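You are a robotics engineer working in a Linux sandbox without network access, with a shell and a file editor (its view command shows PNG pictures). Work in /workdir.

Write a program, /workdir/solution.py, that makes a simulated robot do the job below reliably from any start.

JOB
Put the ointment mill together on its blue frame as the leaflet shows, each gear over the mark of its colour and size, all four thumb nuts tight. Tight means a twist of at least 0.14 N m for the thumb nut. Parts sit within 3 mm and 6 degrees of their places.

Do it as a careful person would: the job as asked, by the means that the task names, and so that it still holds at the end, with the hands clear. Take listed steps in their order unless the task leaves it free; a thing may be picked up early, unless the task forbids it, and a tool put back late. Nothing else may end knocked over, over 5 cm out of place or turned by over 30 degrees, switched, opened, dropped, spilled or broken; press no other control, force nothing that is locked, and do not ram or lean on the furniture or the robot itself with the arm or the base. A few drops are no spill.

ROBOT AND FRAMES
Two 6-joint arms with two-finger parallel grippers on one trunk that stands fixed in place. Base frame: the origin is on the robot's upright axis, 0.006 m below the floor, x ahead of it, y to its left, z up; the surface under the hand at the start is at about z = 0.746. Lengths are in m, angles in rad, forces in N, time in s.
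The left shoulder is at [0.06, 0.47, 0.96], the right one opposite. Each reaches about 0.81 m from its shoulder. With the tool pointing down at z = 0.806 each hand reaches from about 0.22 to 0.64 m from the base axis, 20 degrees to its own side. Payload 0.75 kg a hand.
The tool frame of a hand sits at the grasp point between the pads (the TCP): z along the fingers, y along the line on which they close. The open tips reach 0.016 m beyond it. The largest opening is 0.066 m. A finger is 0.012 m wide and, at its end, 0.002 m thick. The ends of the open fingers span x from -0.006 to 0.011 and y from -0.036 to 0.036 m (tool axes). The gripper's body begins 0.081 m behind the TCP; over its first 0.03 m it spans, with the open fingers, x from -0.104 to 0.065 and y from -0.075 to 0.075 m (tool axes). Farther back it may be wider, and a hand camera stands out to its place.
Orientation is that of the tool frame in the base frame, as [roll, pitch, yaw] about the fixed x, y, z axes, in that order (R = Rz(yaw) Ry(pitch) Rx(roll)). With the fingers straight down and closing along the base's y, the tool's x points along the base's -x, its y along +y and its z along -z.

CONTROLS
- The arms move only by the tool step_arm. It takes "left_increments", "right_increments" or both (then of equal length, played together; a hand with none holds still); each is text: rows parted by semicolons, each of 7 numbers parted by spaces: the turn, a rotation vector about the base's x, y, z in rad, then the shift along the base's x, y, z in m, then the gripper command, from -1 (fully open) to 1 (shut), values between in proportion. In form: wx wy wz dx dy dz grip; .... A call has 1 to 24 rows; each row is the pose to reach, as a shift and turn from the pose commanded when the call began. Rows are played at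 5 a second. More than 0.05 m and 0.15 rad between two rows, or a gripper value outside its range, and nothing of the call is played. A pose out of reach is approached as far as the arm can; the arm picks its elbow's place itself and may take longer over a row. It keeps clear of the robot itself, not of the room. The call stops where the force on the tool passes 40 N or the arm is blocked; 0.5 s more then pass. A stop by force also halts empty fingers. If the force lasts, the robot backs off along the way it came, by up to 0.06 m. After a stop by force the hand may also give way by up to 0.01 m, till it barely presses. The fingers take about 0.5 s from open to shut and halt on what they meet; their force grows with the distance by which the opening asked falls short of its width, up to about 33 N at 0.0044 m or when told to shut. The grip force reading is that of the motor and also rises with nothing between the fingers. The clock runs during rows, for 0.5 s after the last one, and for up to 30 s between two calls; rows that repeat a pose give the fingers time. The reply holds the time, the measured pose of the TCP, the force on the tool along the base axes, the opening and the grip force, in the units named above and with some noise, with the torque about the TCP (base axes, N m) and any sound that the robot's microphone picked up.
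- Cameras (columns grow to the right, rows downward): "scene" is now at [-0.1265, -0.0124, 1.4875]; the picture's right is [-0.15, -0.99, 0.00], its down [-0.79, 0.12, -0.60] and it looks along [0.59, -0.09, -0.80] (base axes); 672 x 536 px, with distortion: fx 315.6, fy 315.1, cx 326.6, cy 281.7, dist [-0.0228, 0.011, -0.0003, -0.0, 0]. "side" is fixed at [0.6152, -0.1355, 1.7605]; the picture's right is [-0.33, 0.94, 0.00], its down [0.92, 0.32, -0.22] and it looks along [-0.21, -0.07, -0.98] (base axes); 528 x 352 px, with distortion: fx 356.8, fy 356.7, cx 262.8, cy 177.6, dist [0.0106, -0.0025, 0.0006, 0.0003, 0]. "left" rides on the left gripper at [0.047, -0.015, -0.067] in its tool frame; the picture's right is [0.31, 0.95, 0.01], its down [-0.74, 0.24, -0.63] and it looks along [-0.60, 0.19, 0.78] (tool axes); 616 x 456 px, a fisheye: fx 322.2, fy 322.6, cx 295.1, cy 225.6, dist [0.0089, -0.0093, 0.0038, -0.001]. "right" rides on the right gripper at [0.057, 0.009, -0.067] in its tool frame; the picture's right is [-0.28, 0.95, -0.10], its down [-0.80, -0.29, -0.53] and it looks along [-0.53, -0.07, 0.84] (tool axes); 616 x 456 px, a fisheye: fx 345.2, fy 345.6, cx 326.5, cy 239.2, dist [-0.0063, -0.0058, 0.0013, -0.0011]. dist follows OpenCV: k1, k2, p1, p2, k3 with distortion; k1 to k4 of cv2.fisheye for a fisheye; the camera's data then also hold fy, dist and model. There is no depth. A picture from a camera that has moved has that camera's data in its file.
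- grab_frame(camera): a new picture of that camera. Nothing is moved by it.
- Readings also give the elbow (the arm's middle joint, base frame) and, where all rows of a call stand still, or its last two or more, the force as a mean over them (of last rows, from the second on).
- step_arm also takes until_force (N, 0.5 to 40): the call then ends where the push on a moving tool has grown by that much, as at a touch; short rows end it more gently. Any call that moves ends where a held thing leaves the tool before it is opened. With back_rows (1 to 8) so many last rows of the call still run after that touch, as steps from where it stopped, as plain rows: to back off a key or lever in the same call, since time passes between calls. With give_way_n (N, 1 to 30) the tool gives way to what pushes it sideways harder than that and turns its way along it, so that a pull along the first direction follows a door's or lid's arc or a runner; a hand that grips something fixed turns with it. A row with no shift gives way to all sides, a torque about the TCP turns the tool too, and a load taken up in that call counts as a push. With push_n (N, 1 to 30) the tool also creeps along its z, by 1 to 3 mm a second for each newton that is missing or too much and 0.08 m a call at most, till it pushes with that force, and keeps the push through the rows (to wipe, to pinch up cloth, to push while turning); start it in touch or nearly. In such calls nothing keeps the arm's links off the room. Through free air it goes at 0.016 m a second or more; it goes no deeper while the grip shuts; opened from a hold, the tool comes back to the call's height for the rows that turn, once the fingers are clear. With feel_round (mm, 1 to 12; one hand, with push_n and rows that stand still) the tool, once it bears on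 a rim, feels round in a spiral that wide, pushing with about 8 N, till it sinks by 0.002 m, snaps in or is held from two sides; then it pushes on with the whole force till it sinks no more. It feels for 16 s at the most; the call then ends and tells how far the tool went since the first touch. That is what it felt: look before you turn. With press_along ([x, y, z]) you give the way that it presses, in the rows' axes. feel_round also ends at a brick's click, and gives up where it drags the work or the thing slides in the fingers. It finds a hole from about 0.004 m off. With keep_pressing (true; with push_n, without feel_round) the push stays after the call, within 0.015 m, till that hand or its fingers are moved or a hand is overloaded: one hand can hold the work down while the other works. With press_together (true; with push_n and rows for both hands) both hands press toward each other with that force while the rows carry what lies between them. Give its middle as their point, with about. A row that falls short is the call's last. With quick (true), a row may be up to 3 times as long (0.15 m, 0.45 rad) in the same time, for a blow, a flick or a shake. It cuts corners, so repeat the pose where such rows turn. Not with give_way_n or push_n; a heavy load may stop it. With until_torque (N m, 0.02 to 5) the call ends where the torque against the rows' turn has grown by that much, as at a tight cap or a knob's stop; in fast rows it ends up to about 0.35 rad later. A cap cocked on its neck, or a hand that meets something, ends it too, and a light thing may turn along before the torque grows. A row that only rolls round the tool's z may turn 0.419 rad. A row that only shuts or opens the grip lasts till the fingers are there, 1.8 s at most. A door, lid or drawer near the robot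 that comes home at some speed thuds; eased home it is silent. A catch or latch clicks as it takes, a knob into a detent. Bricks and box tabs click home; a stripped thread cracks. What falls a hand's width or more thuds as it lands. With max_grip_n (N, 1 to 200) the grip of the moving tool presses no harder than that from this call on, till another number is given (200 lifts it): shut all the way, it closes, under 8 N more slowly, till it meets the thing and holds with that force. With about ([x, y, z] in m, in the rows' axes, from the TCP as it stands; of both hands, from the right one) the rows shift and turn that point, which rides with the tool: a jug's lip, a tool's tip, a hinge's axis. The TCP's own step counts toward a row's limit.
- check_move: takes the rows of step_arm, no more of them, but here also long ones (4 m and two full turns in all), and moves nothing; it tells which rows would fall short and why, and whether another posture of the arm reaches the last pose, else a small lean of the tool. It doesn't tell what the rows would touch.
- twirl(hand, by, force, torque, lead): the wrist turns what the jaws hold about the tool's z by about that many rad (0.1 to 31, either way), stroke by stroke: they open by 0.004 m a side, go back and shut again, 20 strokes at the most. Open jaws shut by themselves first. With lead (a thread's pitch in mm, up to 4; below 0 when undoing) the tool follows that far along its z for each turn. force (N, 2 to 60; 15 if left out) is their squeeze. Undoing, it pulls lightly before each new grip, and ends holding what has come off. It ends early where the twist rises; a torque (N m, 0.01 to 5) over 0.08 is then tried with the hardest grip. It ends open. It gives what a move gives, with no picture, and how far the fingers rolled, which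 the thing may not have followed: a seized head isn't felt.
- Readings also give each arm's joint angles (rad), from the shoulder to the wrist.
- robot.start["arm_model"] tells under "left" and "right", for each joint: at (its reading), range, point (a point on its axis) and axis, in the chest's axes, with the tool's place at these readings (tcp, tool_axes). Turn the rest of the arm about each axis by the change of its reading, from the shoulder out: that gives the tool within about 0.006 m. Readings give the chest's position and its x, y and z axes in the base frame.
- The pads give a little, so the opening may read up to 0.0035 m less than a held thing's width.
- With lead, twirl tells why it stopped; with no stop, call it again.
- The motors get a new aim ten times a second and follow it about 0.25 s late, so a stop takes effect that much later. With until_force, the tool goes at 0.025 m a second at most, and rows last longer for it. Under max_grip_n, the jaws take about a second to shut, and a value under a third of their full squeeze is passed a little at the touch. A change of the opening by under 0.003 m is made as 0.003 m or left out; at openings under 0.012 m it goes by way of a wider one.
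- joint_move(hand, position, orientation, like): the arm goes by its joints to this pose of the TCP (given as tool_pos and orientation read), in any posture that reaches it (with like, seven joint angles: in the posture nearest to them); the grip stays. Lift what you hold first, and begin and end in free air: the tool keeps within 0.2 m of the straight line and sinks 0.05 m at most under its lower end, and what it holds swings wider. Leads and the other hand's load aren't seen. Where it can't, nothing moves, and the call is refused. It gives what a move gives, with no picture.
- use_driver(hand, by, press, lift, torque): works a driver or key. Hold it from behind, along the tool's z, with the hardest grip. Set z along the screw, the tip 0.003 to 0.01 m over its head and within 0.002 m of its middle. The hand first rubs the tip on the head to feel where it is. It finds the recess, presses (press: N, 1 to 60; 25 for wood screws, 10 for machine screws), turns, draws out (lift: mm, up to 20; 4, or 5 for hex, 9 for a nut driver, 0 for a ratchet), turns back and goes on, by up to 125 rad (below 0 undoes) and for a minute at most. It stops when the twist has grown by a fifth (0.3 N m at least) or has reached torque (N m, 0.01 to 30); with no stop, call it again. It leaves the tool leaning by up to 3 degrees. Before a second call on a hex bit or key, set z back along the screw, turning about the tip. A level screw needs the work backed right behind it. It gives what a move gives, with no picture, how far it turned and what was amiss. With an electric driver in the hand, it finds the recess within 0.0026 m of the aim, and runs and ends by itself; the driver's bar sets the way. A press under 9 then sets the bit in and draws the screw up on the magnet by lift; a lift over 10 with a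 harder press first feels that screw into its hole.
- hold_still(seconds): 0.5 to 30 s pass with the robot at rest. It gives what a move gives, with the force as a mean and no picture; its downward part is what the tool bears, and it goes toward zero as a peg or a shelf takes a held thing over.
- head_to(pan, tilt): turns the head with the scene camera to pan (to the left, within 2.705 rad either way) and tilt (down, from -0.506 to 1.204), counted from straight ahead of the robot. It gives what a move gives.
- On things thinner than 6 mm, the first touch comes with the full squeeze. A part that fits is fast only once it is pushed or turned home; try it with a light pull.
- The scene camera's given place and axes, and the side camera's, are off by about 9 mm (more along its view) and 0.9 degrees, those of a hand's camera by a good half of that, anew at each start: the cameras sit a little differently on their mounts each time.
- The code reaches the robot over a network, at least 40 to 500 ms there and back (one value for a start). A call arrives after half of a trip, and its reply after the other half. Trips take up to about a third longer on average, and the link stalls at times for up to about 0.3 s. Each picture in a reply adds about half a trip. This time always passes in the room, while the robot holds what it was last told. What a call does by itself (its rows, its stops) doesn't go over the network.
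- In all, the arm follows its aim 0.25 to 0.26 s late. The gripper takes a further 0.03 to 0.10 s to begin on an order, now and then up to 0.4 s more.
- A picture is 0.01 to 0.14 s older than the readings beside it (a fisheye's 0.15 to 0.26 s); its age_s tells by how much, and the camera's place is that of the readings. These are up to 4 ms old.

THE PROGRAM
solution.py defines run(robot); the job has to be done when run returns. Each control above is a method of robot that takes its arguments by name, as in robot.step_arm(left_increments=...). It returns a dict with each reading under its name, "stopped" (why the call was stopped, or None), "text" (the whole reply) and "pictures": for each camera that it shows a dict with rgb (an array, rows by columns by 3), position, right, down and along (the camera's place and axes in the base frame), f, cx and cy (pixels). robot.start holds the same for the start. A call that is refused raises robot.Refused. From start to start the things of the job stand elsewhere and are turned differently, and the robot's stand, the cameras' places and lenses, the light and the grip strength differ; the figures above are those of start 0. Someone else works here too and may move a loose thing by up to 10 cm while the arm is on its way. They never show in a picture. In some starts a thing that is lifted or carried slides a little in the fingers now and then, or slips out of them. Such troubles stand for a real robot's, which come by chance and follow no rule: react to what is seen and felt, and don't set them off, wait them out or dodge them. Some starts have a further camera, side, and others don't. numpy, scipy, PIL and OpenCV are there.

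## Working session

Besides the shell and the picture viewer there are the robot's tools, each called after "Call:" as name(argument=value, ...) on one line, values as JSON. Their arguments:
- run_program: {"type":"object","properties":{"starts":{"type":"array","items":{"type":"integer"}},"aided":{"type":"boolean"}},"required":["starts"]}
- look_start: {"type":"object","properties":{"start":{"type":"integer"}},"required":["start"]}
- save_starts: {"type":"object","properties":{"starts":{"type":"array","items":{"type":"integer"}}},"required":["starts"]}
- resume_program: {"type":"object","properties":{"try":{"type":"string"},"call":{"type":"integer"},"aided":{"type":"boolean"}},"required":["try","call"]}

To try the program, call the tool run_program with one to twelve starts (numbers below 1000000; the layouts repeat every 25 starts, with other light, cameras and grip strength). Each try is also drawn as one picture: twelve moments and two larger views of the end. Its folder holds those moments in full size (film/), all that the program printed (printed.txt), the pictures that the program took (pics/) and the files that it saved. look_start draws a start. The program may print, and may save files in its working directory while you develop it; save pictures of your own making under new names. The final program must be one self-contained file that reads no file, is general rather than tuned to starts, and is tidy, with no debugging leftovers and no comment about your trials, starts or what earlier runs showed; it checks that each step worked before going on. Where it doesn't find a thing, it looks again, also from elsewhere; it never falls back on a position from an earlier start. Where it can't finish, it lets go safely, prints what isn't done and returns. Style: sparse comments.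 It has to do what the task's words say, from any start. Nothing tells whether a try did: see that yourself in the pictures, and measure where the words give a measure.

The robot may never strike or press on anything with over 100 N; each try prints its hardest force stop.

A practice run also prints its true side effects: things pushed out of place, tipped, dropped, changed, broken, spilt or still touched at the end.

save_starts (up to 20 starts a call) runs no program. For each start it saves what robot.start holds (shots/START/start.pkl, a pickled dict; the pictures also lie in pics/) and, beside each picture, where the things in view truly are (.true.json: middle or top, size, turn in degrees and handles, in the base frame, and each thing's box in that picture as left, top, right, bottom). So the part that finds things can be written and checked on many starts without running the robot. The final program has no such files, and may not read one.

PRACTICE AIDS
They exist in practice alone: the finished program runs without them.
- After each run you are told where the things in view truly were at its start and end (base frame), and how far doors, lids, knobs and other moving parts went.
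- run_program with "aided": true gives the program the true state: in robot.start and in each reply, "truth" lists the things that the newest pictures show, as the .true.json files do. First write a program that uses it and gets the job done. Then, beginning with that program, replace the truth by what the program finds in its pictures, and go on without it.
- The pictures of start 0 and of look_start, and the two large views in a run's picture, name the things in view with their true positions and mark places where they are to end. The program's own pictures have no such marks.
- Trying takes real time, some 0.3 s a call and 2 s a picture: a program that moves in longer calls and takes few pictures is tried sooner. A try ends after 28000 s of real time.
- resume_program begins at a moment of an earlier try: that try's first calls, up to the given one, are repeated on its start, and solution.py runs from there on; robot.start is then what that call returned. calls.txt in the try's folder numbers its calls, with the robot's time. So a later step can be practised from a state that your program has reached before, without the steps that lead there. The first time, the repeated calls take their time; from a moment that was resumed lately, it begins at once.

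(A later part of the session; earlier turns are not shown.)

```bash
cd /workdir; cat src/i_plan.py src/j_work.py
```

```text
# ---------------------------------------------------------------- planning

Carry = namedtuple("Carry", "cost arm grasp target drop")
BERTH, STAND_BERTH, LEVEL = 0.02, 0.008, 0.015
EASY_REACH, EASY_BEND = 0.635, 0.95


def hand_solids(T, opening):
    return [Solid(FINGERS[side], T @ pose(EY * side * opening / 2)) for side in (-1, 1)] + [Solid(PALM, T)]


def arm_solids(arm, q, opening):
    return hand_solids(arm.pose_at(q), opening) + [Solid(LINK, links(arm.shoulder, q)[3])]


def clearance(solids, obstacles, enough):
    return min([enough] + [a.clearance(b, enough) for a in solids for b in obstacles])


def way_out(T):
    """The steepest way up that leads straight out from between the fingers."""
    return unit(EZ - T[2, 1] * T[:3, 1])


def outlook(arm, target, distance, azimuth, slant, roll):
    """The pose of the hand at which its camera has the target just beside the fingertips."""
    R = rot(-EZ * arm.side * azimuth * DEG) @ rot(-EY * slant * DEG)
    eye = target + distance * R[:, 2]
    R = R @ rot(EZ * roll * DEG) @ rot(EY * 18 * DEG) @ DOWN
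    return pose(eye - R @ arm.mount.value[:3, 3], R)


def stations(a, b):
    return np.linspace(a, b, int(abs(b - a) @ (0.5, 0.4, 0.2, 0.2, 0.2, 0.1) / 0.025) + 2)


class Planner:
    """Chooses holds and ways that the arms can reach and that touch nothing."""

    def __init__(self, world, arms):
        self.world, self.arms, self.stand, self.failures = world, arms, Solid(STAND, np.eye(4)), []

    def hold(self, grasp):
        return pose(grasp.point * self.world.size - grasp.back, grasp.R)

    def opening(self, grasp, play=None):
        return min(WIDEST, grasp.width * self.world.size + (grasp.play if play is None else play))

    def free_space(self, solids, obstacles, enough):
        """The clearance from the obstacles, the robot's stand and the leaflet that leans back behind the work."""
        corners = np.vstack([solid.world(solid.shape.corners) for solid in solids])
        rear = (self.world.rear + 0.35 * (corners[:, 2] - self.world.height) - corners[:, 0]).min()
        return min(rear, clearance(solids, obstacles + [self.stand], enough))

    def grip_space(self, arm, T, opening, obstacles):
        solids = arm_solids(arm, arm.solve(T), opening)
        lowest = [solid.world(solid.shape.corners)[:, 2].min() - self.world.height for solid in solids]
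        return min(self.free_space(solids[:2], obstacles, 4 * MM), min(lowest[:2]) + 2 * MM,
                   self.free_space(solids[2:], obstacles, 8 * MM) - 4 * MM, min(lowest[2:]) - 4 * MM,
                   clearance(solids, [self.stand], STAND_BERTH + 4 * MM) - STAND_BERTH)

    def strain(self, arm, T):
        """A cost for working at a pose; infinite where it, or the air above it, is out of reach."""
        if norm(T[:3, 3] - WRIST * T[:3, 2] - arm.shoulder) > UPPER_ARM + FOREARM + 0.01:
            return np.inf
        q = arm.solve(T)
        if arm.room(q) < 0.03 or (q[2] < 0.45 and arm.room(arm.solve(shifted(T, EZ * 0.04))) < 0.01):
            return np.inf
        tight = np.maximum(0, [(0.8 - q[2]) / 0.25, (0.5 - q[4]) / 0.25, (q[1] - 1.25) / 0.12])
        failed = sum(np.exp(-norm(gap(T, F) / np.repeat([0.1, 0.4], 3)) ** 2) for by, F in self.failures if by is arm)
        return tight @ tight + 0.2 * q[3] ** 2 + 0.03 * q[5] ** 2 + 1.5 * (1 + T[2, 2]) + 1.5 * failed

    def carries(self, part, start, targets, arms, holds):
        """All reachable ways to take the part from `start` to one of the targets, the easiest first."""
        turns = [pose(R=rot(EZ * 2 * np.pi * i / part.kind.turns)) for i in range(part.kind.turns)]
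        found, known = [], {}
        for arm, grasp in itertools.product(arms, holds):
            hold = self.hold(grasp)
            cost = grasp.cost + self.strain(arm, start @ hold)
            for (i, target), turn in itertools.product(enumerate(targets), turns if np.isfinite(cost) else ()):
                key = (arm.name, i, *np.rint(turn @ hold * 999.9).flat)
                if key not in known:
                    known[key] = self.strain(arm, target @ turn @ hold)
                if np.isfinite(known[key]):
                    found.append(Carry(cost + known[key], arm, grasp, target @ turn, 0.0))
        return sorted(found, key=lambda carry: carry.cost)

    def best_carry(self, part, targets, arms=None, holds=None):
        start, obstacles, best, known = part.T, self.world.solids(part), None, {}

        def space(arm, T, opening, own=None):
            key = (arm.name, opening, *np.rint(T * 999.9).flat)
            if key not in known:
                known[key] = self.grip_space(arm, T, opening, obstacles)
                if own is not None and clearance(hand_solids(T, opening), [own], MM) < 0.6 * MM:
                    known[key] = -1.0
            return known[key]

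        for carry in self.carries(part, start, targets, arms or self.arms, part.kind.grasps if holds is None else holds):
            if best and carry.cost >= best.cost:
                break
            hold = self.hold(carry.grasp)
            taking = space(carry.arm, start @ hold, self.opening(carry.grasp), part.solid(start))
            # The rollers nearly touch, so the fingers may have to let one slide the last bit down its slots.
            for drop in np.arange(0, 15 if part.kind in ROLLERS else 1, 2) * MM if taking > 0.5 * MM else ():
                leaving = space(carry.arm, shifted(carry.target, EZ * drop) @ hold, self.opening(carry.grasp, 3 * MM))
                leaving += 2 * MM * (part.kind in ROLLERS)
                cost = carry.cost + drop / (5 * MM) + sum(max(0, 4 - s / MM) ** 2 / 4 for s in (taking, leaving))
                if leaving > 0.5 * MM and (not best or cost < best.cost):
                    best = carry._replace(cost=cost, drop=drop)
        return best

    @staticmethod
    def swept(arm, q):
        solids = arm_solids(arm, q, max(arm.grip, arm.opening))
        return solids + [arm.load.solid(arm.pose_at(q) @ arm.load.offset.value)] if arm.load else solids

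    def in_air(self, solids, obstacles):
        lowest = min(solid.world(solid.shape.corners)[:, 2].min() for solid in solids)
        return lowest > self.world.height + BERTH and self.free_space(solids, obstacles, BERTH) >= BERTH

    def ascent(self, arm, T, obstacles):
        """Postures at each level above a pose. A stretched arm draws in as it rises, where it has room to."""
        way = [arm.solve(T)]
        for level in range(1, 21):
            above = shifted(arm.pose_at(way[-1]), EZ * LEVEL)
            way.append(arm.solve(above))
            if level > 1 and way[-1][2] < EASY_BEND:
                drawn = arm.solve(above, min(EASY_BEND, way[-2][2] + 0.05))
                if self.free_space(self.swept(arm, drawn), obstacles, 0.01) >= 0.01:
                    way[-1] = drawn
        return way

    def route(self, arm, goal):
        """Postures that lead up, over whatever stands between, and down to just above the goal."""
        obstacles, ends = self.world.solids(arm.load), (arm.hand.T, goal)
        up, down = (self.ascent(arm, T, obstacles) for T in ends)
        for height in min(T[2, 3] for T in ends) + np.arange(20) * LEVEL:
            i, j = (int(np.ceil(max(0, height - T[2, 3]) / LEVEL)) for T in ends)
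            if all(self.in_air(self.swept(arm, q), obstacles) for q in stations(up[i], down[j])):
                break
        way = [(arm.pose_at(q), q[2]) for q in up[i:0:-2][::-1] + down[j:j + 1] + down[j:0:-2] + down[:1] * 2]
        return [arm.solve(shifted(T, EZ * arm.sag(T)), np.clip(bend, LOWEST[2], EASY_BEND)) for T, bend in way]

    def meets(self, arm, route, obstacles, berth):
        return any(clearance(self.swept(arm, q), obstacles, berth) < berth
                   for a, b in zip(route, route[1:]) for q in stations(a, b)[:0:-2])

    def crosses(self, arm, route, berth=0.04):
        """Whether a route meets the other arm, or ends between that and its parking place."""
        other = arm.other
        return (self.meets(arm, route, self.swept(other, other.q), berth)
                or self.meets(other, [other.q, other.solve(other.parking)], self.swept(arm, route[-1]), berth))

    def outlooks(self, arm, target, distances, slants, rolls=(0,)):
        """Poses in free air and in easy reach from which the hand's camera faces the target."""
        obstacles = self.world.solids()
        for angles in itertools.product(distances, range(-30, 136, 15), slants, rolls):
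            T = outlook(arm, target, *angles)
            q = arm.solve(T)
            if (arm.room(q) > 0.2 and abs(q[3]) < 1.4
                    and self.in_air(arm_solids(arm, arm.solve(shifted(T, -EZ * 0.01)), WIDEST), obstacles)):
                yield T

    def tour(self, arm, target, count):
        """Outlooks on the target from high up, in postures as unlike as can be."""
        poses = [T for T in self.outlooks(arm, target, (0.27, 0.35), (15, 30, 42, 54), (-50, 0, 50))
                 if T[2, 3] > self.world.height + 0.185 and T[0, 3] < max(target[0], 0.35)]
        if not poses:
            return []
        postures = np.array([arm.solve(T) for T in poses])
        chosen = [np.argmin(norm(postures - np.median(postures, 0)))]
        while len(chosen) < min(count, len(poses)):
            chosen.append(np.argmax(norm(postures[:, None] - postures[chosen]).min(1)))
        for i in range(1, len(chosen)):
            chosen[i:] = sorted(chosen[i:], key=lambda k: norm(postures[k] - postures[chosen[i - 1]]))
        return [poses[i] for i in chosen]

    def vantage(self, arm, part, poses):
        """Where this hand best watches a part that the other hand takes through these poses."""
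        fixed = self.world.solids(part) + [body.solid() for body in arm.other.bodies() + [arm.rig.stand]]
        subjects = [part.solid(T) for T in poses]
        target, options = np.mean([solid.middle for solid in subjects], 0), []
        for T in self.outlooks(arm, target, (0.17, 0.21, 0.26, 0.32), (35, 50, 65), (-40, 0, 40)):
            view = arm.view.moved(T @ arm.mount.value)
            apart = norm(np.cross(unit(target - view.eye), unit(target - (arm.other.hand.T @ arm.other.mount.value)[:3, 3])))
            options.append(((0.5 + apart) / np.sqrt(norm(target - view.eye)) - 0.1 * norm(arm.solve(T) - arm.q), T, view))
        best, best_pose = 0.0, None
        for worth, T, view in sorted(options, key=lambda option: -option[0]):
            if worth > best and not self.crosses(arm, [arm.solve(arm.parking), arm.solve(T)], 0.06):
                hiding = fixed + hand_solids(T, WIDEST)[:2]
                worth *= np.mean([view.sees(view.edges(s, framed=False)[0][::3], hiding).mean() for s in subjects]) ** 0.7
                if worth > best:
                    best, best_pose = worth, T
        return best_pose

    def free_spots(self, part, keep_out=(), turn=0.0):
        """Poses on the bare table at which the part is clear of all else, and of the solids in `keep_out`."""
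        obstacles = self.world.solids(part) + list(keep_out)
        solids = [part.solid(flat_pose(x, y, self.world.height, yaw_of(part.T) + turn))
                  for x in np.arange(0.22, 0.56, 0.02) for y in np.arange(*self.world.sides, 0.02)]
        return [s.T for s in solids if self.world.is_bare(s) and self.free_space([s], obstacles, 0.028) >= 0.028]

    def ferry(self, part, keep_out, **limits):
        """A carry that sets the part down nearby, well clear of the last of the solids in `keep_out`."""
        def cost(T):
            return norm(gap(T, part.T)[:2]) - 3 * part.solid(T).clearance(keep_out[-1], 0.07) + 3 * max(0, T[0, 3] - 0.48)

        for T in sorted(self.free_spots(part, keep_out), key=cost)[:120:2]:
            carry = self.best_carry(part, [T], **limits)
            if carry:
                return carry
        raise Trouble(f"there is no room to put the {part.name} aside")

    def relay(self, part, target):
        """A carry that sets the part down where it can be taken anew for the target."""
        spots = [T for turn in (0, 60, -60) for T in self.free_spots(part, turn=turn * DEG)[::3]]
        for T in sorted(spots, key=lambda T: norm(gap(T, target)[:2]))[:90]:
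            carry = self.best_carry(part, [T])
            with part.supposed(T):
                if carry and self.best_carry(part, [target]):
                    return carry
        raise Trouble(f"the {part.name} is out of reach")

    def work_strain(self, frame, margin):
        """How hard the nuts and the guards are to get at with the frame at this pose, or by the margin farther off."""
        world, frame = self.world, shifted(frame, EX * margin)
        studs = [world.seat_pose(seat, frame)[:3, 3] + EZ * 0.02 for kind, seat in STEPS if kind is NUT]
        total = sum(min(self.strain(arm, pose(stud, DOWN)) for arm in self.arms) for stud in studs)
        for guard in world.loose(GUARD)[:1]:
            arm = self.arms[int(guard.T[1, 3] < 0)]
            seats = [world.seat_pose(seat, frame) for kind, seat in STEPS if kind is GUARD]
            far = shifted(min(seats, key=lambda T: arm.side * T[1, 3]), -EY * arm.side * margin)
            total += min(8, *(2 * self.strain(arm, far @ self.hold(grasp)) for grasp in GUARD.grasps))
        return total

    def blockers(self, body, track):
        """What is in the way of a body that slides along a track, and the cost of clearing it."""
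        start, swept = body.solid(), [body.solid(T) for T in track]
        found = [other for other in self.world.bodies if body not in (other, other.parent)
                 and clearance([other.solid()], swept, 0.02) < min(0.02, other.solid().clearance(start, 0.025) - 3 * MM)]
        movable = [part for part in found if part in self.world.loose(*KIT) and part.kind not in ROLLERS]
        return movable, sum(1.5 if part.kind in (NUT, POT) else 3 for part in movable) + 30 * (len(found) - len(movable))

    def frame_track(self):
        """Poses through which to slide the frame to where both hands can work on it, and what is in the way."""
        frame, options = self.world.frame, []
        for x, y, yaw in itertools.product((0.305, 0.32, 0.34), np.arange(-0.13, 0.05, 0.01), (-90, -84)):
            spot = flat_pose(x, y, frame.T[2, 3], yaw * DEG)
            cost = ((y + 0.03) / 0.04) ** 2 + (x - 0.31) / 0.025
            cost += sum(self.work_strain(spot @ flat_pose(0, 0, 0, lag * DEG), 0.016) / 2 for lag in (0, -90 - yaw))
            if np.isfinite(cost) and self.free_space([frame.solid(spot)], [], 0.015) >= 0.015:
                for share in (0.5, 0.1):
                    bend = nudged(frame.T, gap(spot, frame.T) * (0.5, share, 0, 0, 0, share))
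                    options.append((cost + 0.5 - share, line(frame.T, bend, 0.022) + line(bend, spot, 0.022)))
        best = (np.inf, None, None)
        for cost, track in sorted(options, key=lambda option: option[0]):
            if cost < best[0]:
                blockers, effort = self.blockers(frame, track)
                best = min(best, (cost + effort, track, blockers), key=lambda option: option[0])
        return best[1:]

    def stud_holds(self, track):
        """A hold for each hand, and as much of the track as they can follow."""
        def follows(arm, grasp):
            postures = (arm.solve(T @ self.hold(grasp)) for T in track[::-2])
            return grasp.point[0] * arm.side < 0 and all(q[4] > 0.35 and arm.room(q) > 0.03 for q in postures)

        while track:
            carries = [self.best_carry(self.world.frame, track[-1:], [arm], [g for g in FRAME.grasps if follows(arm, g)])
                       for arm in self.arms]
            if all(carries):
                return carries, track
            track = track[:len(track) * 2 // 3]
        raise Trouble("the frame is out of reach")

    def roller_reach(self, cradle):
        """How far the farthest roller is from a shoulder with the cradle at this pose."""
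        with self.world.cradle.supposed(cradle):
            return max(min(norm(roller.T[:2, 3] - arm.shoulder[:2]) for arm in self.arms)
                       for roller in self.world.loose(*ROLLERS))

    def cradle_track(self, reach):
        """Poses through which to draw the cradle till all its rollers are within that reach, and what is in the way."""
        cradle, options = self.world.cradle, []
        for aside in np.array([0.04, 0.02, 0]) * np.sign(cradle.T[1, 3]):
            spots = [shifted(cradle.T, (-nearer, aside, 0)) for nearer in np.arange(0.01, 0.3, 0.005)]
            spot = next((T for T in spots if self.roller_reach(T) < reach), spots[-1])
            track = line(cradle.T, spot, 0.025)
            options.append((track, *self.blockers(cradle, track)))
        return min(options, key=lambda option: option[2])[:2]


# ---------------------------------------------------------------- moving about and looking

class Worker:
    """Moves the arms through free air and keeps the belief up to date."""

    def __init__(self, robot):
        self.world = World()
        self.belief = self.world.belief
        self.rig = Rig(robot, self.belief)
        self.arms = self.rig.arms
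        self.plan = Planner(self.world, self.arms)

    def travel(self, arm, goal):
        for pace in np.array([1, 0.6, 0.4, 0.3]) * (0.028 if arm.load else 0.042):
            route = self.plan.route(arm, goal)
            if goal is not arm.parking and arm.other.grip and self.plan.crosses(arm, [arm.q] + route):
                self.park(arm.other)
            free = arm.follow(route, pace)
            if arm.load and not arm.holding:
                raise Lost(arm.load)
            if free and arm.ease():
                return arm.anchor() if arm.adrift and not arm.load else None
        raise Trouble(f"the {arm.name} arm doesn't get through")

    def park(self, arm):
        if norm(gap(arm.parking, arm.hand.T)[:3]) > 0.04:
            self.travel(arm, arm.parking)

    def look_from(self, arm, T):
        arm.grip = WIDEST
        self.travel(arm, T)
        return self.rig.look(arm)

    def look_over(self, x, y, count=1):
        """Views of a place on the table by the hand on that side."""
        arm = self.arms[int(y < 0)]
        return [self.look_from(arm, T) for T in self.plan.tour(arm, np.array([x, y, self.world.height]), count)]

    def spot_frame(self):
        """Finds the frame roughly with the head's camera."""
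        world, rest = self.world, pose(EZ * self.world.height)
        frame = Part(FRAME, world, rest)
        for pan, tilt, least in ((-0.1, 0.93, 0.72), (0.25, 0.8, 0.7), (-0.45, 0.8, 0.65), (0.0, 0.95, 0.5)):
            self.rig.turn_head(pan, tilt)
            view = self.rig.overview()
            world.doubt(frame, 8 * MM, 3 * DEG)
            before = self.belief.snapshot()
            peaks = scan([view], frame, rest, ((0.34, 0.76), (-0.36, 0.2)), [])
            if world.track(frame, [view], least, [T for _, T in peaks[:10]]):
                (x, y), yaw = frame.T[:2, 3], yaw_of(frame.T)
                self.belief.restore(before)
                frame.hang(world.table, flat_pose(x, y, world.height, yaw))
                world.doubt(frame, 0.017, 3 * DEG)
                world.frame = frame
                return view
        raise Trouble("the frame is not to be seen")

    def calibrate(self, views, overview):
        """Learns the cameras' mounts from the fingers, and the arms' errors from the frame."""
        world, belief = self.world, self.belief
        for arm in self.arms:
            fit(belief, [(v, finger) for v in views if v.camera.offset is arm.mount for finger in v.blockers[:2]])
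            belief.loosen(arm.mount, [0.3 * MM] * 3 + [0] * 3)
        for view in views:
            belief.start(view.camera.parent.offset, view.camera.parent.parent.slack())
        prior, good = belief.cov, []
        for view in views * 2:
            if view not in good and world.track(world.frame, [view]):
                good.append(view)
        if any(sum(view.camera.offset is arm.mount for view in good) < 3 for arm in self.arms):
            raise Trouble("the hands' cameras don't show the frame clearly")
        belief.cov = prior
        fit(belief, [(view, world.frame) for view in good], search=False)
        for settled in (world.scale, world.table.offset, *(arm.mount for arm in self.arms)):
            belief.fix(settled)
        belief.start(overview.camera.offset, [8 * MM, 8 * MM, 12 * MM] + [0.9 * DEG] * 3)
        fit(belief, [(overview, world.frame)])

    def survey(self):
        world = self.world
        for arm in self.arms:
            self.park(arm)
        overview, near, wide = self.spot_frame(), [], []
        middle = world.frame.T[:3, 3]
        for arm in self.arms:
            near += [self.look_from(arm, T) for T in self.plan.tour(arm, middle + EZ * 0.04, 6)]
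            for ahead, aside, slant in ((0.05, 0.27, 30), (-0.16, 0.22, 20)):
                target = middle + (ahead, aside * arm.side - 0.02, 0)
                wide.append(self.look_from(arm, outlook(arm, target, 0.38, 17, slant, 0)))
            self.park(arm)
        self.calibrate(near + wide, overview)
        for kind in KIT:
            world.find(kind, [overview] + wide + near[::2], count=self.missing(kind))
        for view in near + wide:
            self.belief.drop(view.camera.parent.offset)
        self.search_table()
        world.bound(overview)

    def missing(self, kind):
        return sum(k is kind for k, _ in STEPS) - sum(part.kind is kind for part in self.world.parts)

    def search_table(self, around=None):
        """Looks the table over, place by place, until no part is missing."""
        places = [np.array(place) for place in itertools.product((0.34, 0.58), (0.24, 0.02, -0.2, -0.42))]
        if around is not None:
            places = [around] + sorted(places, key=lambda place: norm(place - around))
        for x, y in places:
            kinds = [kind for kind in KIT if self.missing(kind)]
            views = self.look_over(x, y, 3) if kinds else []
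            for kind in kinds:
                self.world.find(kind, views, ((x - 0.14, x + 0.14), (y - 0.14, y + 0.14)), self.missing(kind))
        for kind in filter(self.missing, KIT):
            raise Trouble(f"a {kind.name} is not to be found")

    def regain(self, part):
        """Finds a part again, near where it was thought to be or else anywhere on the table."""
        world, around = self.world, part.T[:2, 3]
        if part.parent is not world.table:
            world.doubt(part, 5 * MM, 8 * DEG)
            if world.track(part, self.look_over(*around, 3), 0.5):
                return
        world.forget(part)
        self.search_table(around)

    def follow_mill(self, views):
        """Fits the frame and what sits on it to new views."""
        world, before = self.world, self.belief.snapshot()
        for shift, turn in ((0.5 * MM, 0.2 * DEG), (6 * MM, 3 * DEG)):
            world.doubt(world.frame, shift, turn, afresh=False)
            if fit(self.belief, [(view, body) for view in views for body in world.mill], world.bodies)[0] > 0.5:
                return True
            self.belief.restore(before)
        return False

    def regain_frame(self):
        """Finds the frame again after it has moved."""
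        world, frame = self.world, self.world.frame
        for arm in self.arms:
            self.park(arm)
        view, (x, y) = self.rig.overview(), frame.T[:2, 3]
        peaks = scan([view], frame, pose(EZ * world.height), ((x - 0.14, x + 0.14), (y - 0.14, y + 0.14)), [])
        world.doubt(frame, 6 * MM, 3 * DEG)
        world.track(frame, [view], 0.3, [frame.T] + [T for _, T in peaks[:4]])
        views = [self.look_from(arm, T) for arm in self.arms if not arm.load
                 for T in self.plan.tour(arm, frame.T[:3, 3] + EZ * 0.04, 1)]
        if not self.follow_mill(views):
            raise Trouble("the frame is not to be seen")

    def follow_load(self, arm, views):
        """Fits the part in the hand, which may have slid in the fingers."""
        part = arm.load
        for slide, swivel in ((2 * MM, 3 * DEG), (6 * MM, 12 * DEG)):
            about_tips = np.linalg.solve(twist_matrix(part.offset.value), twist_matrix(pose(TIP * 0.6)))
            self.belief.start(part.offset, about_tips * [slide, 0.5 * MM, slide, swivel / 2, swivel, swivel / 3])
            if self.world.track(part, views, 0.55 if slide < 3 * MM else 0.37):
                return True
        return False

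    def station(self, helper, part, poses):
        """Brings the free hand to where it can watch; gives the arms whose cameras are then of use."""
        T = self.plan.vantage(helper, part, poses)
        for _ in range(2):
            if T is not None and not self.plan.crosses(helper, [helper.q] + self.plan.route(helper, T)):
                self.travel(helper, T)
                return [helper.other, helper]
            self.park(helper)
        return [helper.other]
```

```bash
cd /workdir; cat src/k_hand.py src/l_job.py
```

```text
# ---------------------------------------------------------------- taking hold and letting go

STROKE = 2.89


class Handler(Worker):
    """Picks, places, slides and turns things."""

    def sight(self, arm, part, shift, turn):
        """Fits a part that lies before the hand."""
        self.world.doubt(part, shift, turn)
        twins = part.twins()
        if not self.world.track(part, [self.rig.look(arm)], 0.45, twins):
            raise Lost(part)
        if part.T[:3, 0] @ twins[0][:3, 0] < 0:
            raise Trouble(f"the {part.name} lies the other way round")

    def reach_for(self, part, carry):
        """Brings the open fingers to either side of the part."""
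        arm, hold, opening = carry.arm, self.plan.hold(carry.grasp), self.plan.opening(carry.grasp)
        out = way_out(part.T @ hold)
        arm.grip = min(WIDEST, opening + 0.02)
        self.travel(arm, shifted(part.T @ hold, out * 0.05))
        self.sight(arm, part, 4 * MM, 2 * DEG)
        arm.grip = opening
        arm.settle(arm.hand, shifted(part.T @ hold, out * 0.027), 2 * MM)
        self.sight(arm, part, 1.5 * MM, 1 * DEG)
        self.close_in(arm, part.T @ hold)

    @staticmethod
    def close_in(arm, T):
        for distance, within, tries in ((0.02, 1.2 * MM, 5), (0.009, 1.2 * MM, 1), (0, 0.9 * MM, 4), (0, 1.8 * MM, 4)):
            arm.settle(arm.hand, shifted(T, way_out(T) * distance), within, tries)
        if norm(gap(T, arm.hand.T)[:3]) > 4 * MM:
            raise Trouble(f"the {arm.name} hand's fingers don't get to their place")

    def shut(self, part, carry):
        carry.arm.width = carry.grasp.width * self.world.size
        carry.arm.set_grip(0.0)
        self.check_grip(carry.arm, part)

    @staticmethod
    def check_grip(arm, part):
        if not arm.holding:
            raise Lost(part)

    @staticmethod
    def back_off(arm):
        arm.rise(way_out(arm.hand.T) * 0.04)

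    def pick(self, part, carry):
        arm, hold = carry.arm, self.plan.hold(carry.grasp)
        self.reach_for(part, carry)
        self.shut(part, carry)
        part.origin, part.carry = part.origin or Node(part.parent, part.offset.value), carry
        off = gap(inv(hold) @ inv(part.T) @ arm.hand.T, np.eye(4)) * [1, 0, 1, 0, 1, 0]
        part.hang(arm.hand, arm.hand.T @ inv(hold @ nudged(np.eye(4), off)))
        arm.load, part.seat = part, None
        arm.rise(EZ * 0.022)
        self.check_grip(arm, part)
        self.follow_load(arm, [self.rig.look(arm)])

    def watch(self, arm, eyes):
        self.check_grip(arm, arm.load)
        views = [self.rig.look(eye) for eye in eyes]
        if not self.follow_mill(views):
            raise Lost(self.world.frame)
        if not self.follow_load(arm, views):
            raise Lost(arm.load)

    @staticmethod
    def sink(arm, target, floor, patience=3):
        """Lowers the load, kept over the target, till it is down to `floor` or rests; gives the height left."""
        part, bias = arm.load, arm.bias
        heights = [np.inf] * patience + [part.T[2, 3] - target[2, 3]]
        while floor < heights[-1] < heights[-1 - patience] - 1.5 * MM:
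            step = gap(target, part.T)
            step[2] = -np.clip(heights[-1] - max(floor, 0), 2.5 * MM, 4.5 * MM)
            free = arm.steer(step, part.T[:3, 3])
            heights.append(part.T[2, 3] - target[2, 3])
            if not free:
                break
        arm.bias = bias
        return heights[-1]

    def insert(self, part, place, eyes):
        """Dips the held part into its place, each time a little to another side, till it goes in."""
        arm, drop, entry = part.carry.arm, part.carry.drop, part.kind.entry * self.world.size
        for attempt in range(15):
            if attempt % 3 == 0:
                arm.settle(part, shifted(place.T, EZ * (entry + 6 * MM)), 1.2 * MM)
                self.watch(arm, eyes)
            aside = 0.45 * MM * np.sqrt(max(0, attempt - 1)) * rot(EZ * 2.4 * attempt)[0]
            arm.settle(part, shifted(place.T, aside + EZ * (entry + 3 * MM)), 0.6 * MM, 5)
            height = self.sink(arm, shifted(place.T, aside), drop + MM if drop else -3 * MM, 3 + attempt // 5)
            self.check_grip(arm, part)
            if height < drop + min(2.5 * MM, entry / 2):
                self.watch(arm, eyes)
                if self.misfit(part, shifted(place.T, EZ * np.clip(height, 0, drop))) < 1:
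                    return
        raise Trouble(f"the {part.name} doesn't go home")

    @staticmethod
    def misfit(part, target):
        """How far a part is from a pose, as a share of what may be allowed."""
        error = gap(part.T, target)
        error[5] *= part.kind.turns < 3
        return max(norm(error[:3]) / (2.7 * MM), norm(error[3:]) / (4 * DEG))

    def release(self, part, parent, T):
        arm, grasp, obstacles = part.carry.arm, part.carry.grasp, self.world.solids(part)
        plays = [play for play in np.arange(3 * MM, grasp.play, MM)
                 if self.plan.grip_space(arm, arm.hand.T, self.plan.opening(grasp, play), obstacles) > MM]
        arm.relax()
        arm.set_grip(self.plan.opening(grasp, max(plays, default=3 * MM)))
        part.hang(parent, T)
        arm.load = None
        self.back_off(arm)

    def set_down(self, part, target, parent):
        """Puts the held part on the table, or back into the cradle."""
        arm = part.carry.arm
        self.travel(arm, shifted(target, EZ * 0.02) @ inv(part.offset.value))
        self.follow_load(arm, [self.rig.look(arm)])
        arm.settle(part, shifted(target, EZ * 0.012), 1.5 * MM, 4)
        self.sink(arm, target, -MM)
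        self.release(part, parent, flat_pose(*part.T[:2, 3], target[2, 3], yaw_of(part.T)))
        self.sight(arm, part, 3 * MM, 2 * DEG)

    def fit_in(self, part, seat):
        """Puts the held part into its place on the frame."""
        arm, place = part.carry.arm, self.world.place(part, seat, part.carry.target)
        gate = place.T @ pose(part.kind.gate)
        self.travel(arm, gate @ inv(part.offset.value))
        eyes = self.station(arm.other, part, [gate, place.T])
        self.watch(arm, eyes)
        self.insert(part, place, eyes)
        self.release(part, self.world.frame, place.T)
        views = [self.rig.look(eye) for eye in eyes]
        self.follow_mill(views)
        self.check_seat(part, seat, views)

    def check_seat(self, part, seat, views):
        part.seat = None
        self.world.doubt(part, 1.5 * MM, 1.5 * DEG)
        if not self.world.track(part, views, 0.42):
            raise Lost(part)
        if self.misfit(part, self.world.place(part, seat, part.T).T) > 1:
            raise Trouble(f"the {part.name} doesn't sit right")
        part.seat = seat

    def slide(self, body, handle, carries, track):
        """Slides a body over the table by one hold on `handle`, or by two, which can also turn it."""
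        arms = [carry.arm for carry in carries]
        for carry in carries:
            self.reach_for(handle, carry)
            self.shut(handle, carry)
        start, hands, biases = body.T, np.array([arm.hand.T for arm in arms]), [arm.bias for arm in arms]
        first = hands[:, :3, 3]
        for T in track + track[-1:] * 5:
            error, moves = gap(T, body.T), {}
            if T is track[-1] and norm(error[:2]) < 7 * MM and abs(error[5]) < 3 * DEG:
                break
            step = error / max(1, norm(error[:2]) / 0.025, abs(error[5]) / 0.1)
            rows = 6 if min(arm.q[2] for arm in arms) > EASY_BEND else 9
            for arm, goal in zip(arms, nudged(body.T, step) @ inv(start) @ hands):
                shift = gap(goal, arm.hand.T)[:3] * (1, 1, 0)
                rising = arm.solve(shifted(arm.hand.T, shift))[1] < arm.q[1]
                aim = shifted(arm.aimed, EZ * (goal[2, 3] - arm.aimed[2, 3] + (9 * MM if rising else 0)))
                own = np.r_[shift, 0, 0, gap(goal, aim)[5]]
                moves[arm] = [arm.solve(nudged(aim, own * (i + 1) / rows)) for i in range(rows)]
            self.rig.play(moves)
            now = np.array([arm.hand.T[:3, 3] for arm in arms])
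            turn = swing(*[(points[-1] - points[0]) * (1, 1, 0) for points in (first, now)]) if arms[1:] else 0 * EZ
            body.hang(body.parent, shifted(turned(start, turn, first.mean(0)), (now - first).mean(0) * (1, 1, 0)))
            for arm in arms:
                self.check_grip(arm, handle)
        for arm, bias in zip(arms, biases):
            arm.bias = bias
            arm.relax()
        for carry in carries:
            carry.arm.set_grip(self.plan.opening(carry.grasp))
            self.back_off(carry.arm)

    @staticmethod
    def wring(arm, free):
        """One stroke, by short steps past the `free` angle; true where the nut has come tight."""
        start, opening, twists = arm.hand.T, arm.opening, [0.0] * 3
        while arm.aim[5] < STROKE:
            step = min(0.1 if max(twists[-3:]) > 0.6 * TIGHT else max(0.4, free), STROKE + 0.01 - arm.aim[5])
            arm.roll(arm.aim[5] + step)
            twists.append(arm.twist)
            free -= step
            # On a nut that turns no farther, weak fingers begin to roll off sideways.
            rolling_off = norm(gap(arm.hand.T, start)[:2]) > 4 * MM and arm.opening < opening - MM
            if rolling_off or (np.mean(twists[-3:]) > TIGHT and twists[-1] > TIGHT):
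                return max(twists) > TIGHT + 0.03
        return False

    def screw_down(self, nut, carry, spot, bottom):
        """Turns the nut stroke by stroke till it is tight, which is expected at the height `bottom`."""
        arm = carry.arm
        for stroke in range(13):
            arm.roll(-STROKE)
            error = spot - EZ * min(stroke, 5) * 0.8 * MM - arm.hand.T[:3, 3]
            if norm(error * (1, 1, 0.6)) > 1.8 * MM:
                arm.glide(0.7 * error)
            self.shut(nut, carry)
            free = 2 * np.pi * ((nut.T[2, 3] - bottom) / PITCH - 1.2)
            nut.hang(nut.parent, shifted(nut.T, -EZ * PITCH * STROKE / np.pi))
            tight = self.wring(arm, free)
            arm.set_grip(self.plan.opening(carry.grasp))
            if tight:
                return
        raise Trouble("a thumb nut doesn't get tight")


# ---------------------------------------------------------------- the job

class Assembly(Handler):
    """The steps of the leaflet."""

    def __init__(self, robot):
        super().__init__(robot)
        self.work_place = None

    def persist(self, step, *arguments, tries=5):
        for _ in range(tries - 1):
            try:
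                return step(*arguments)
            except Trouble as trouble:
                self.recover(trouble)
        return step(*arguments)

    def recover(self, trouble):
        """Empties the hands and finds again what was lost."""
        lost = [arm.load for arm in self.arms if arm.load] + [getattr(trouble, "part", None)]
        for arm in self.arms:
            self.plan.failures.append((arm, arm.hand.T))
            self.let_go(arm)
        if self.world.frame in lost:
            self.regain_frame()
        for part in self.world.parts[:]:
            if part in lost:
                self.regain(part)

    def let_go(self, arm):
        """Puts down what the hand holds and takes it back into free air."""
        part, world = arm.load, self.world
        if part and arm.holding:
            with contextlib.suppress(Trouble):
                if part.kind in ROLLERS:
                    self.set_down(part, part.origin.T, part.origin.parent)
                else:
                    carry = self.plan.ferry(part, [world.frame.solid()], arms=[arm], holds=[part.carry.grasp])
                    self.set_down(part, carry.target, world.table)
        if arm.load and arm.holding:
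            self.sink(arm, shifted(part.T, EZ * (world.height - part.T[2, 3])), 0)
        if arm.load:
            part.hang(world.table, part.T)
            arm.load = None
        if arm.grip == 0:
            arm.set_grip(min(WIDEST, max(arm.opening, arm.width) + 8 * MM))
            self.back_off(arm)

    def put_aside(self, part, carry):
        self.pick(part, carry)
        self.set_down(part, carry.target, self.world.table)

    def clear_way(self, body, track, blockers):
        keep_out = [self.world.cradle.solid(self.world.cradle_home), self.world.frame.solid(self.work_place)]
        for part in blockers:
            self.put_aside(part, self.plan.ferry(part, keep_out + [body.solid(T) for T in track]))

    def shift_cradle(self, track):
        """Slides the cradle by one of the rollers that lie in it."""
        cradle = self.world.cradle
        carry, roller = self.easiest([part for part in self.world.parts if part.parent is cradle],
                                     lambda part: track[-1] @ part.offset.value)
        if not carry:
            raise Trouble("the rollers are out of reach")
        self.slide(cradle, roller, [carry], track)

    def least_bend(self, cradle):
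        """How straight an elbow gets in fetching the rollers with the cradle at this pose; 0 where one can't be had."""
        world, bends = self.world, []
        with world.frame.supposed(self.work_place), world.cradle.supposed(cradle):
            for kind, seat in STEPS[:len(ROLLERS)]:
                roller = world.loose(kind)[0]
                carry = self.plan.best_carry(roller, [world.seat_pose(seat)])
                if not carry:
                    return 0.0
                bends.append(carry.arm.solve(roller.T @ self.plan.hold(carry.grasp))[2])
        return min(bends)

    def bring_rollers(self):
        """Draws the cradle nearer if a roller lies out of reach."""
        cradle = self.world.cradle
        self.work_place = self.plan.frame_track()[0][-1]
        farthest = self.plan.roller_reach(cradle.T)
        if self.least_bend(cradle.T) > (0.62 if farthest > EASY_REACH + 0.01 else 0):
            return
        for reach in np.arange(min(EASY_REACH, farthest - 0.02), 0.48, -0.025):
            track, blockers = self.plan.cradle_track(reach)
            if self.least_bend(shifted(track[-1], EX * 8 * MM)):
                self.clear_way(cradle, track, blockers)
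                return self.shift_cradle(track)

    def return_cradle(self):
        cradle, home = self.world.cradle, self.world.cradle_home
        if norm(gap(home, cradle.T)[:2]) > 0.03:
            far = self.plan.roller_reach(home) > EASY_REACH
            self.shift_cradle(line(cradle.T, shifted(home, capped(gap(cradle.T, home)[:3], 0.02 * far)), 0.025))

    def bring_frame(self):
        """Slides the frame into easy reach, after clearing its way."""
        frame = self.world.frame
        for _ in range(4):
            if frame.T[0, 3] < 0.37 and np.isfinite(self.plan.work_strain(frame.T, 8 * MM)):
                return
            track, blockers = self.plan.frame_track()
            self.work_place = track[-1]
            self.clear_way(frame, track, blockers)
            self.slide(frame, frame, *self.plan.stud_holds(track))
            self.world.doubt(frame, 5 * MM, 3 * DEG)
            if not self.follow_mill([self.rig.look(arm) for arm in self.arms]):
                raise Lost(frame)
        raise Trouble("the frame doesn't come into reach")

    def easiest(self, parts, target_of):
        options = [(self.plan.best_carry(part, [target_of(part)]), part) for part in parts]
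        return min(options, key=lambda option: option[0].cost if option[0] else np.inf)

    def install(self, kind, seat):
        world = self.world
        if self.missing(kind):
            raise Trouble(f"a {kind.name} is not to be found")
        if kind in ROLLERS and [part.parent for part in world.loose(*ROLLERS)] == [world.cradle]:
            self.return_cradle()
        parts = [part for part in world.loose(kind) if part.parent is world.frame] or world.loose(kind)
        if self.misfit(parts[0], world.place(parts[0], seat, parts[0].T).T) < 1:
            parts[0].seat = seat
            return
        for _ in range(3):
            carry, part = self.easiest(parts, lambda part: world.seat_pose(seat))
            if carry:
                self.pick(part, carry)
                return self.fit_in(part, seat)
            if kind not in ROLLERS:
                self.put_aside(part, self.plan.relay(part, world.seat_pose(seat)))
        raise Trouble(f"the {kind.name} is out of reach")

    def tighten(self, nut):
        world, seat = self.world, nut.seat
        place = world.place(nut, seat, nut.T)
        with nut.supposed(place.T):
            carry = self.plan.best_carry(nut, [place.T], holds=[grasp for grasp in NUT.grasps if grasp.R[2, 2] < -0.999])
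        if not carry:
            raise Trouble("a thumb nut is out of reach")
        arm, spot = carry.arm, Node(place, pose(EZ * (0.027 - THREAD * world.size), carry.grasp.R))
        self.park(arm.other)
        arm.grip = self.plan.opening(carry.grasp)
        self.travel(arm, shifted(spot.T, EZ * 0.035))
        if not self.follow_mill([self.rig.look(arm)]):
            raise Lost(world.frame)
        self.close_in(arm, spot.T)
        arm.relax()
        self.screw_down(nut, carry, spot.T[:3, 3], place.T[2, 3] - THREAD * world.size)
        self.back_off(arm)
        nut.tight = True
        nut.hang(world.frame, world.place(nut, seat, nut.T).T)
        views = [self.rig.look(arm)]
        self.follow_mill(views)
        self.check_seat(nut, seat, views)

    def complete(self, kind, seat):
        if not self.world.occupant(seat):
            self.install(kind, seat)
        if kind is NUT and not self.world.occupant(seat).tight:
            self.tighten(self.world.occupant(seat))

    def inspect(self):
        """Looks at the finished mill from both sides: the parts that only rest on it must still be in place."""
        for arm in self.arms:
            self.park(arm)
        views = [self.look_from(arm, T) for arm in self.arms
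                 for T in self.plan.tour(arm, self.world.frame.T[:3, 3] + EZ * 0.06, 1)]
        self.follow_mill(views)
        for part in self.world.mill:
            if part.kind in (POT, CHUTE, GUARD, HOPPER):
                self.check_seat(part, part.seat, views)

    def build(self):
        for kind, seat in STEPS:
            self.persist(self.complete, kind, seat)
        self.inspect()

    def assemble(self):
        self.survey()
        self.persist(self.bring_rollers)
        self.persist(self.bring_frame)
        self.persist(self.build, tries=2)

    def withdraw(self):
        for step in (self.let_go, self.park):
            for arm in self.arms:
                with contextlib.suppress(Trouble):
                    step(arm)

    def left_undone(self):
        for kind, seat in STEPS:
            part = self.world.occupant(seat)
            if not part or (kind is NUT and not part.tight):
                yield f"{'tighten' if part else 'fit'} the {kind.name}"


def run(robot):
    job = Assembly(robot)
    try:
        job.assemble()
    except Trouble as trouble:
        print(f"Giving up: {trouble}.")
    job.withdraw()
    undone = ", ".join(job.left_undone())
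    print(f"Not done: {undone}." if undone else "The mill is together and its four thumb nuts are tight.")
```

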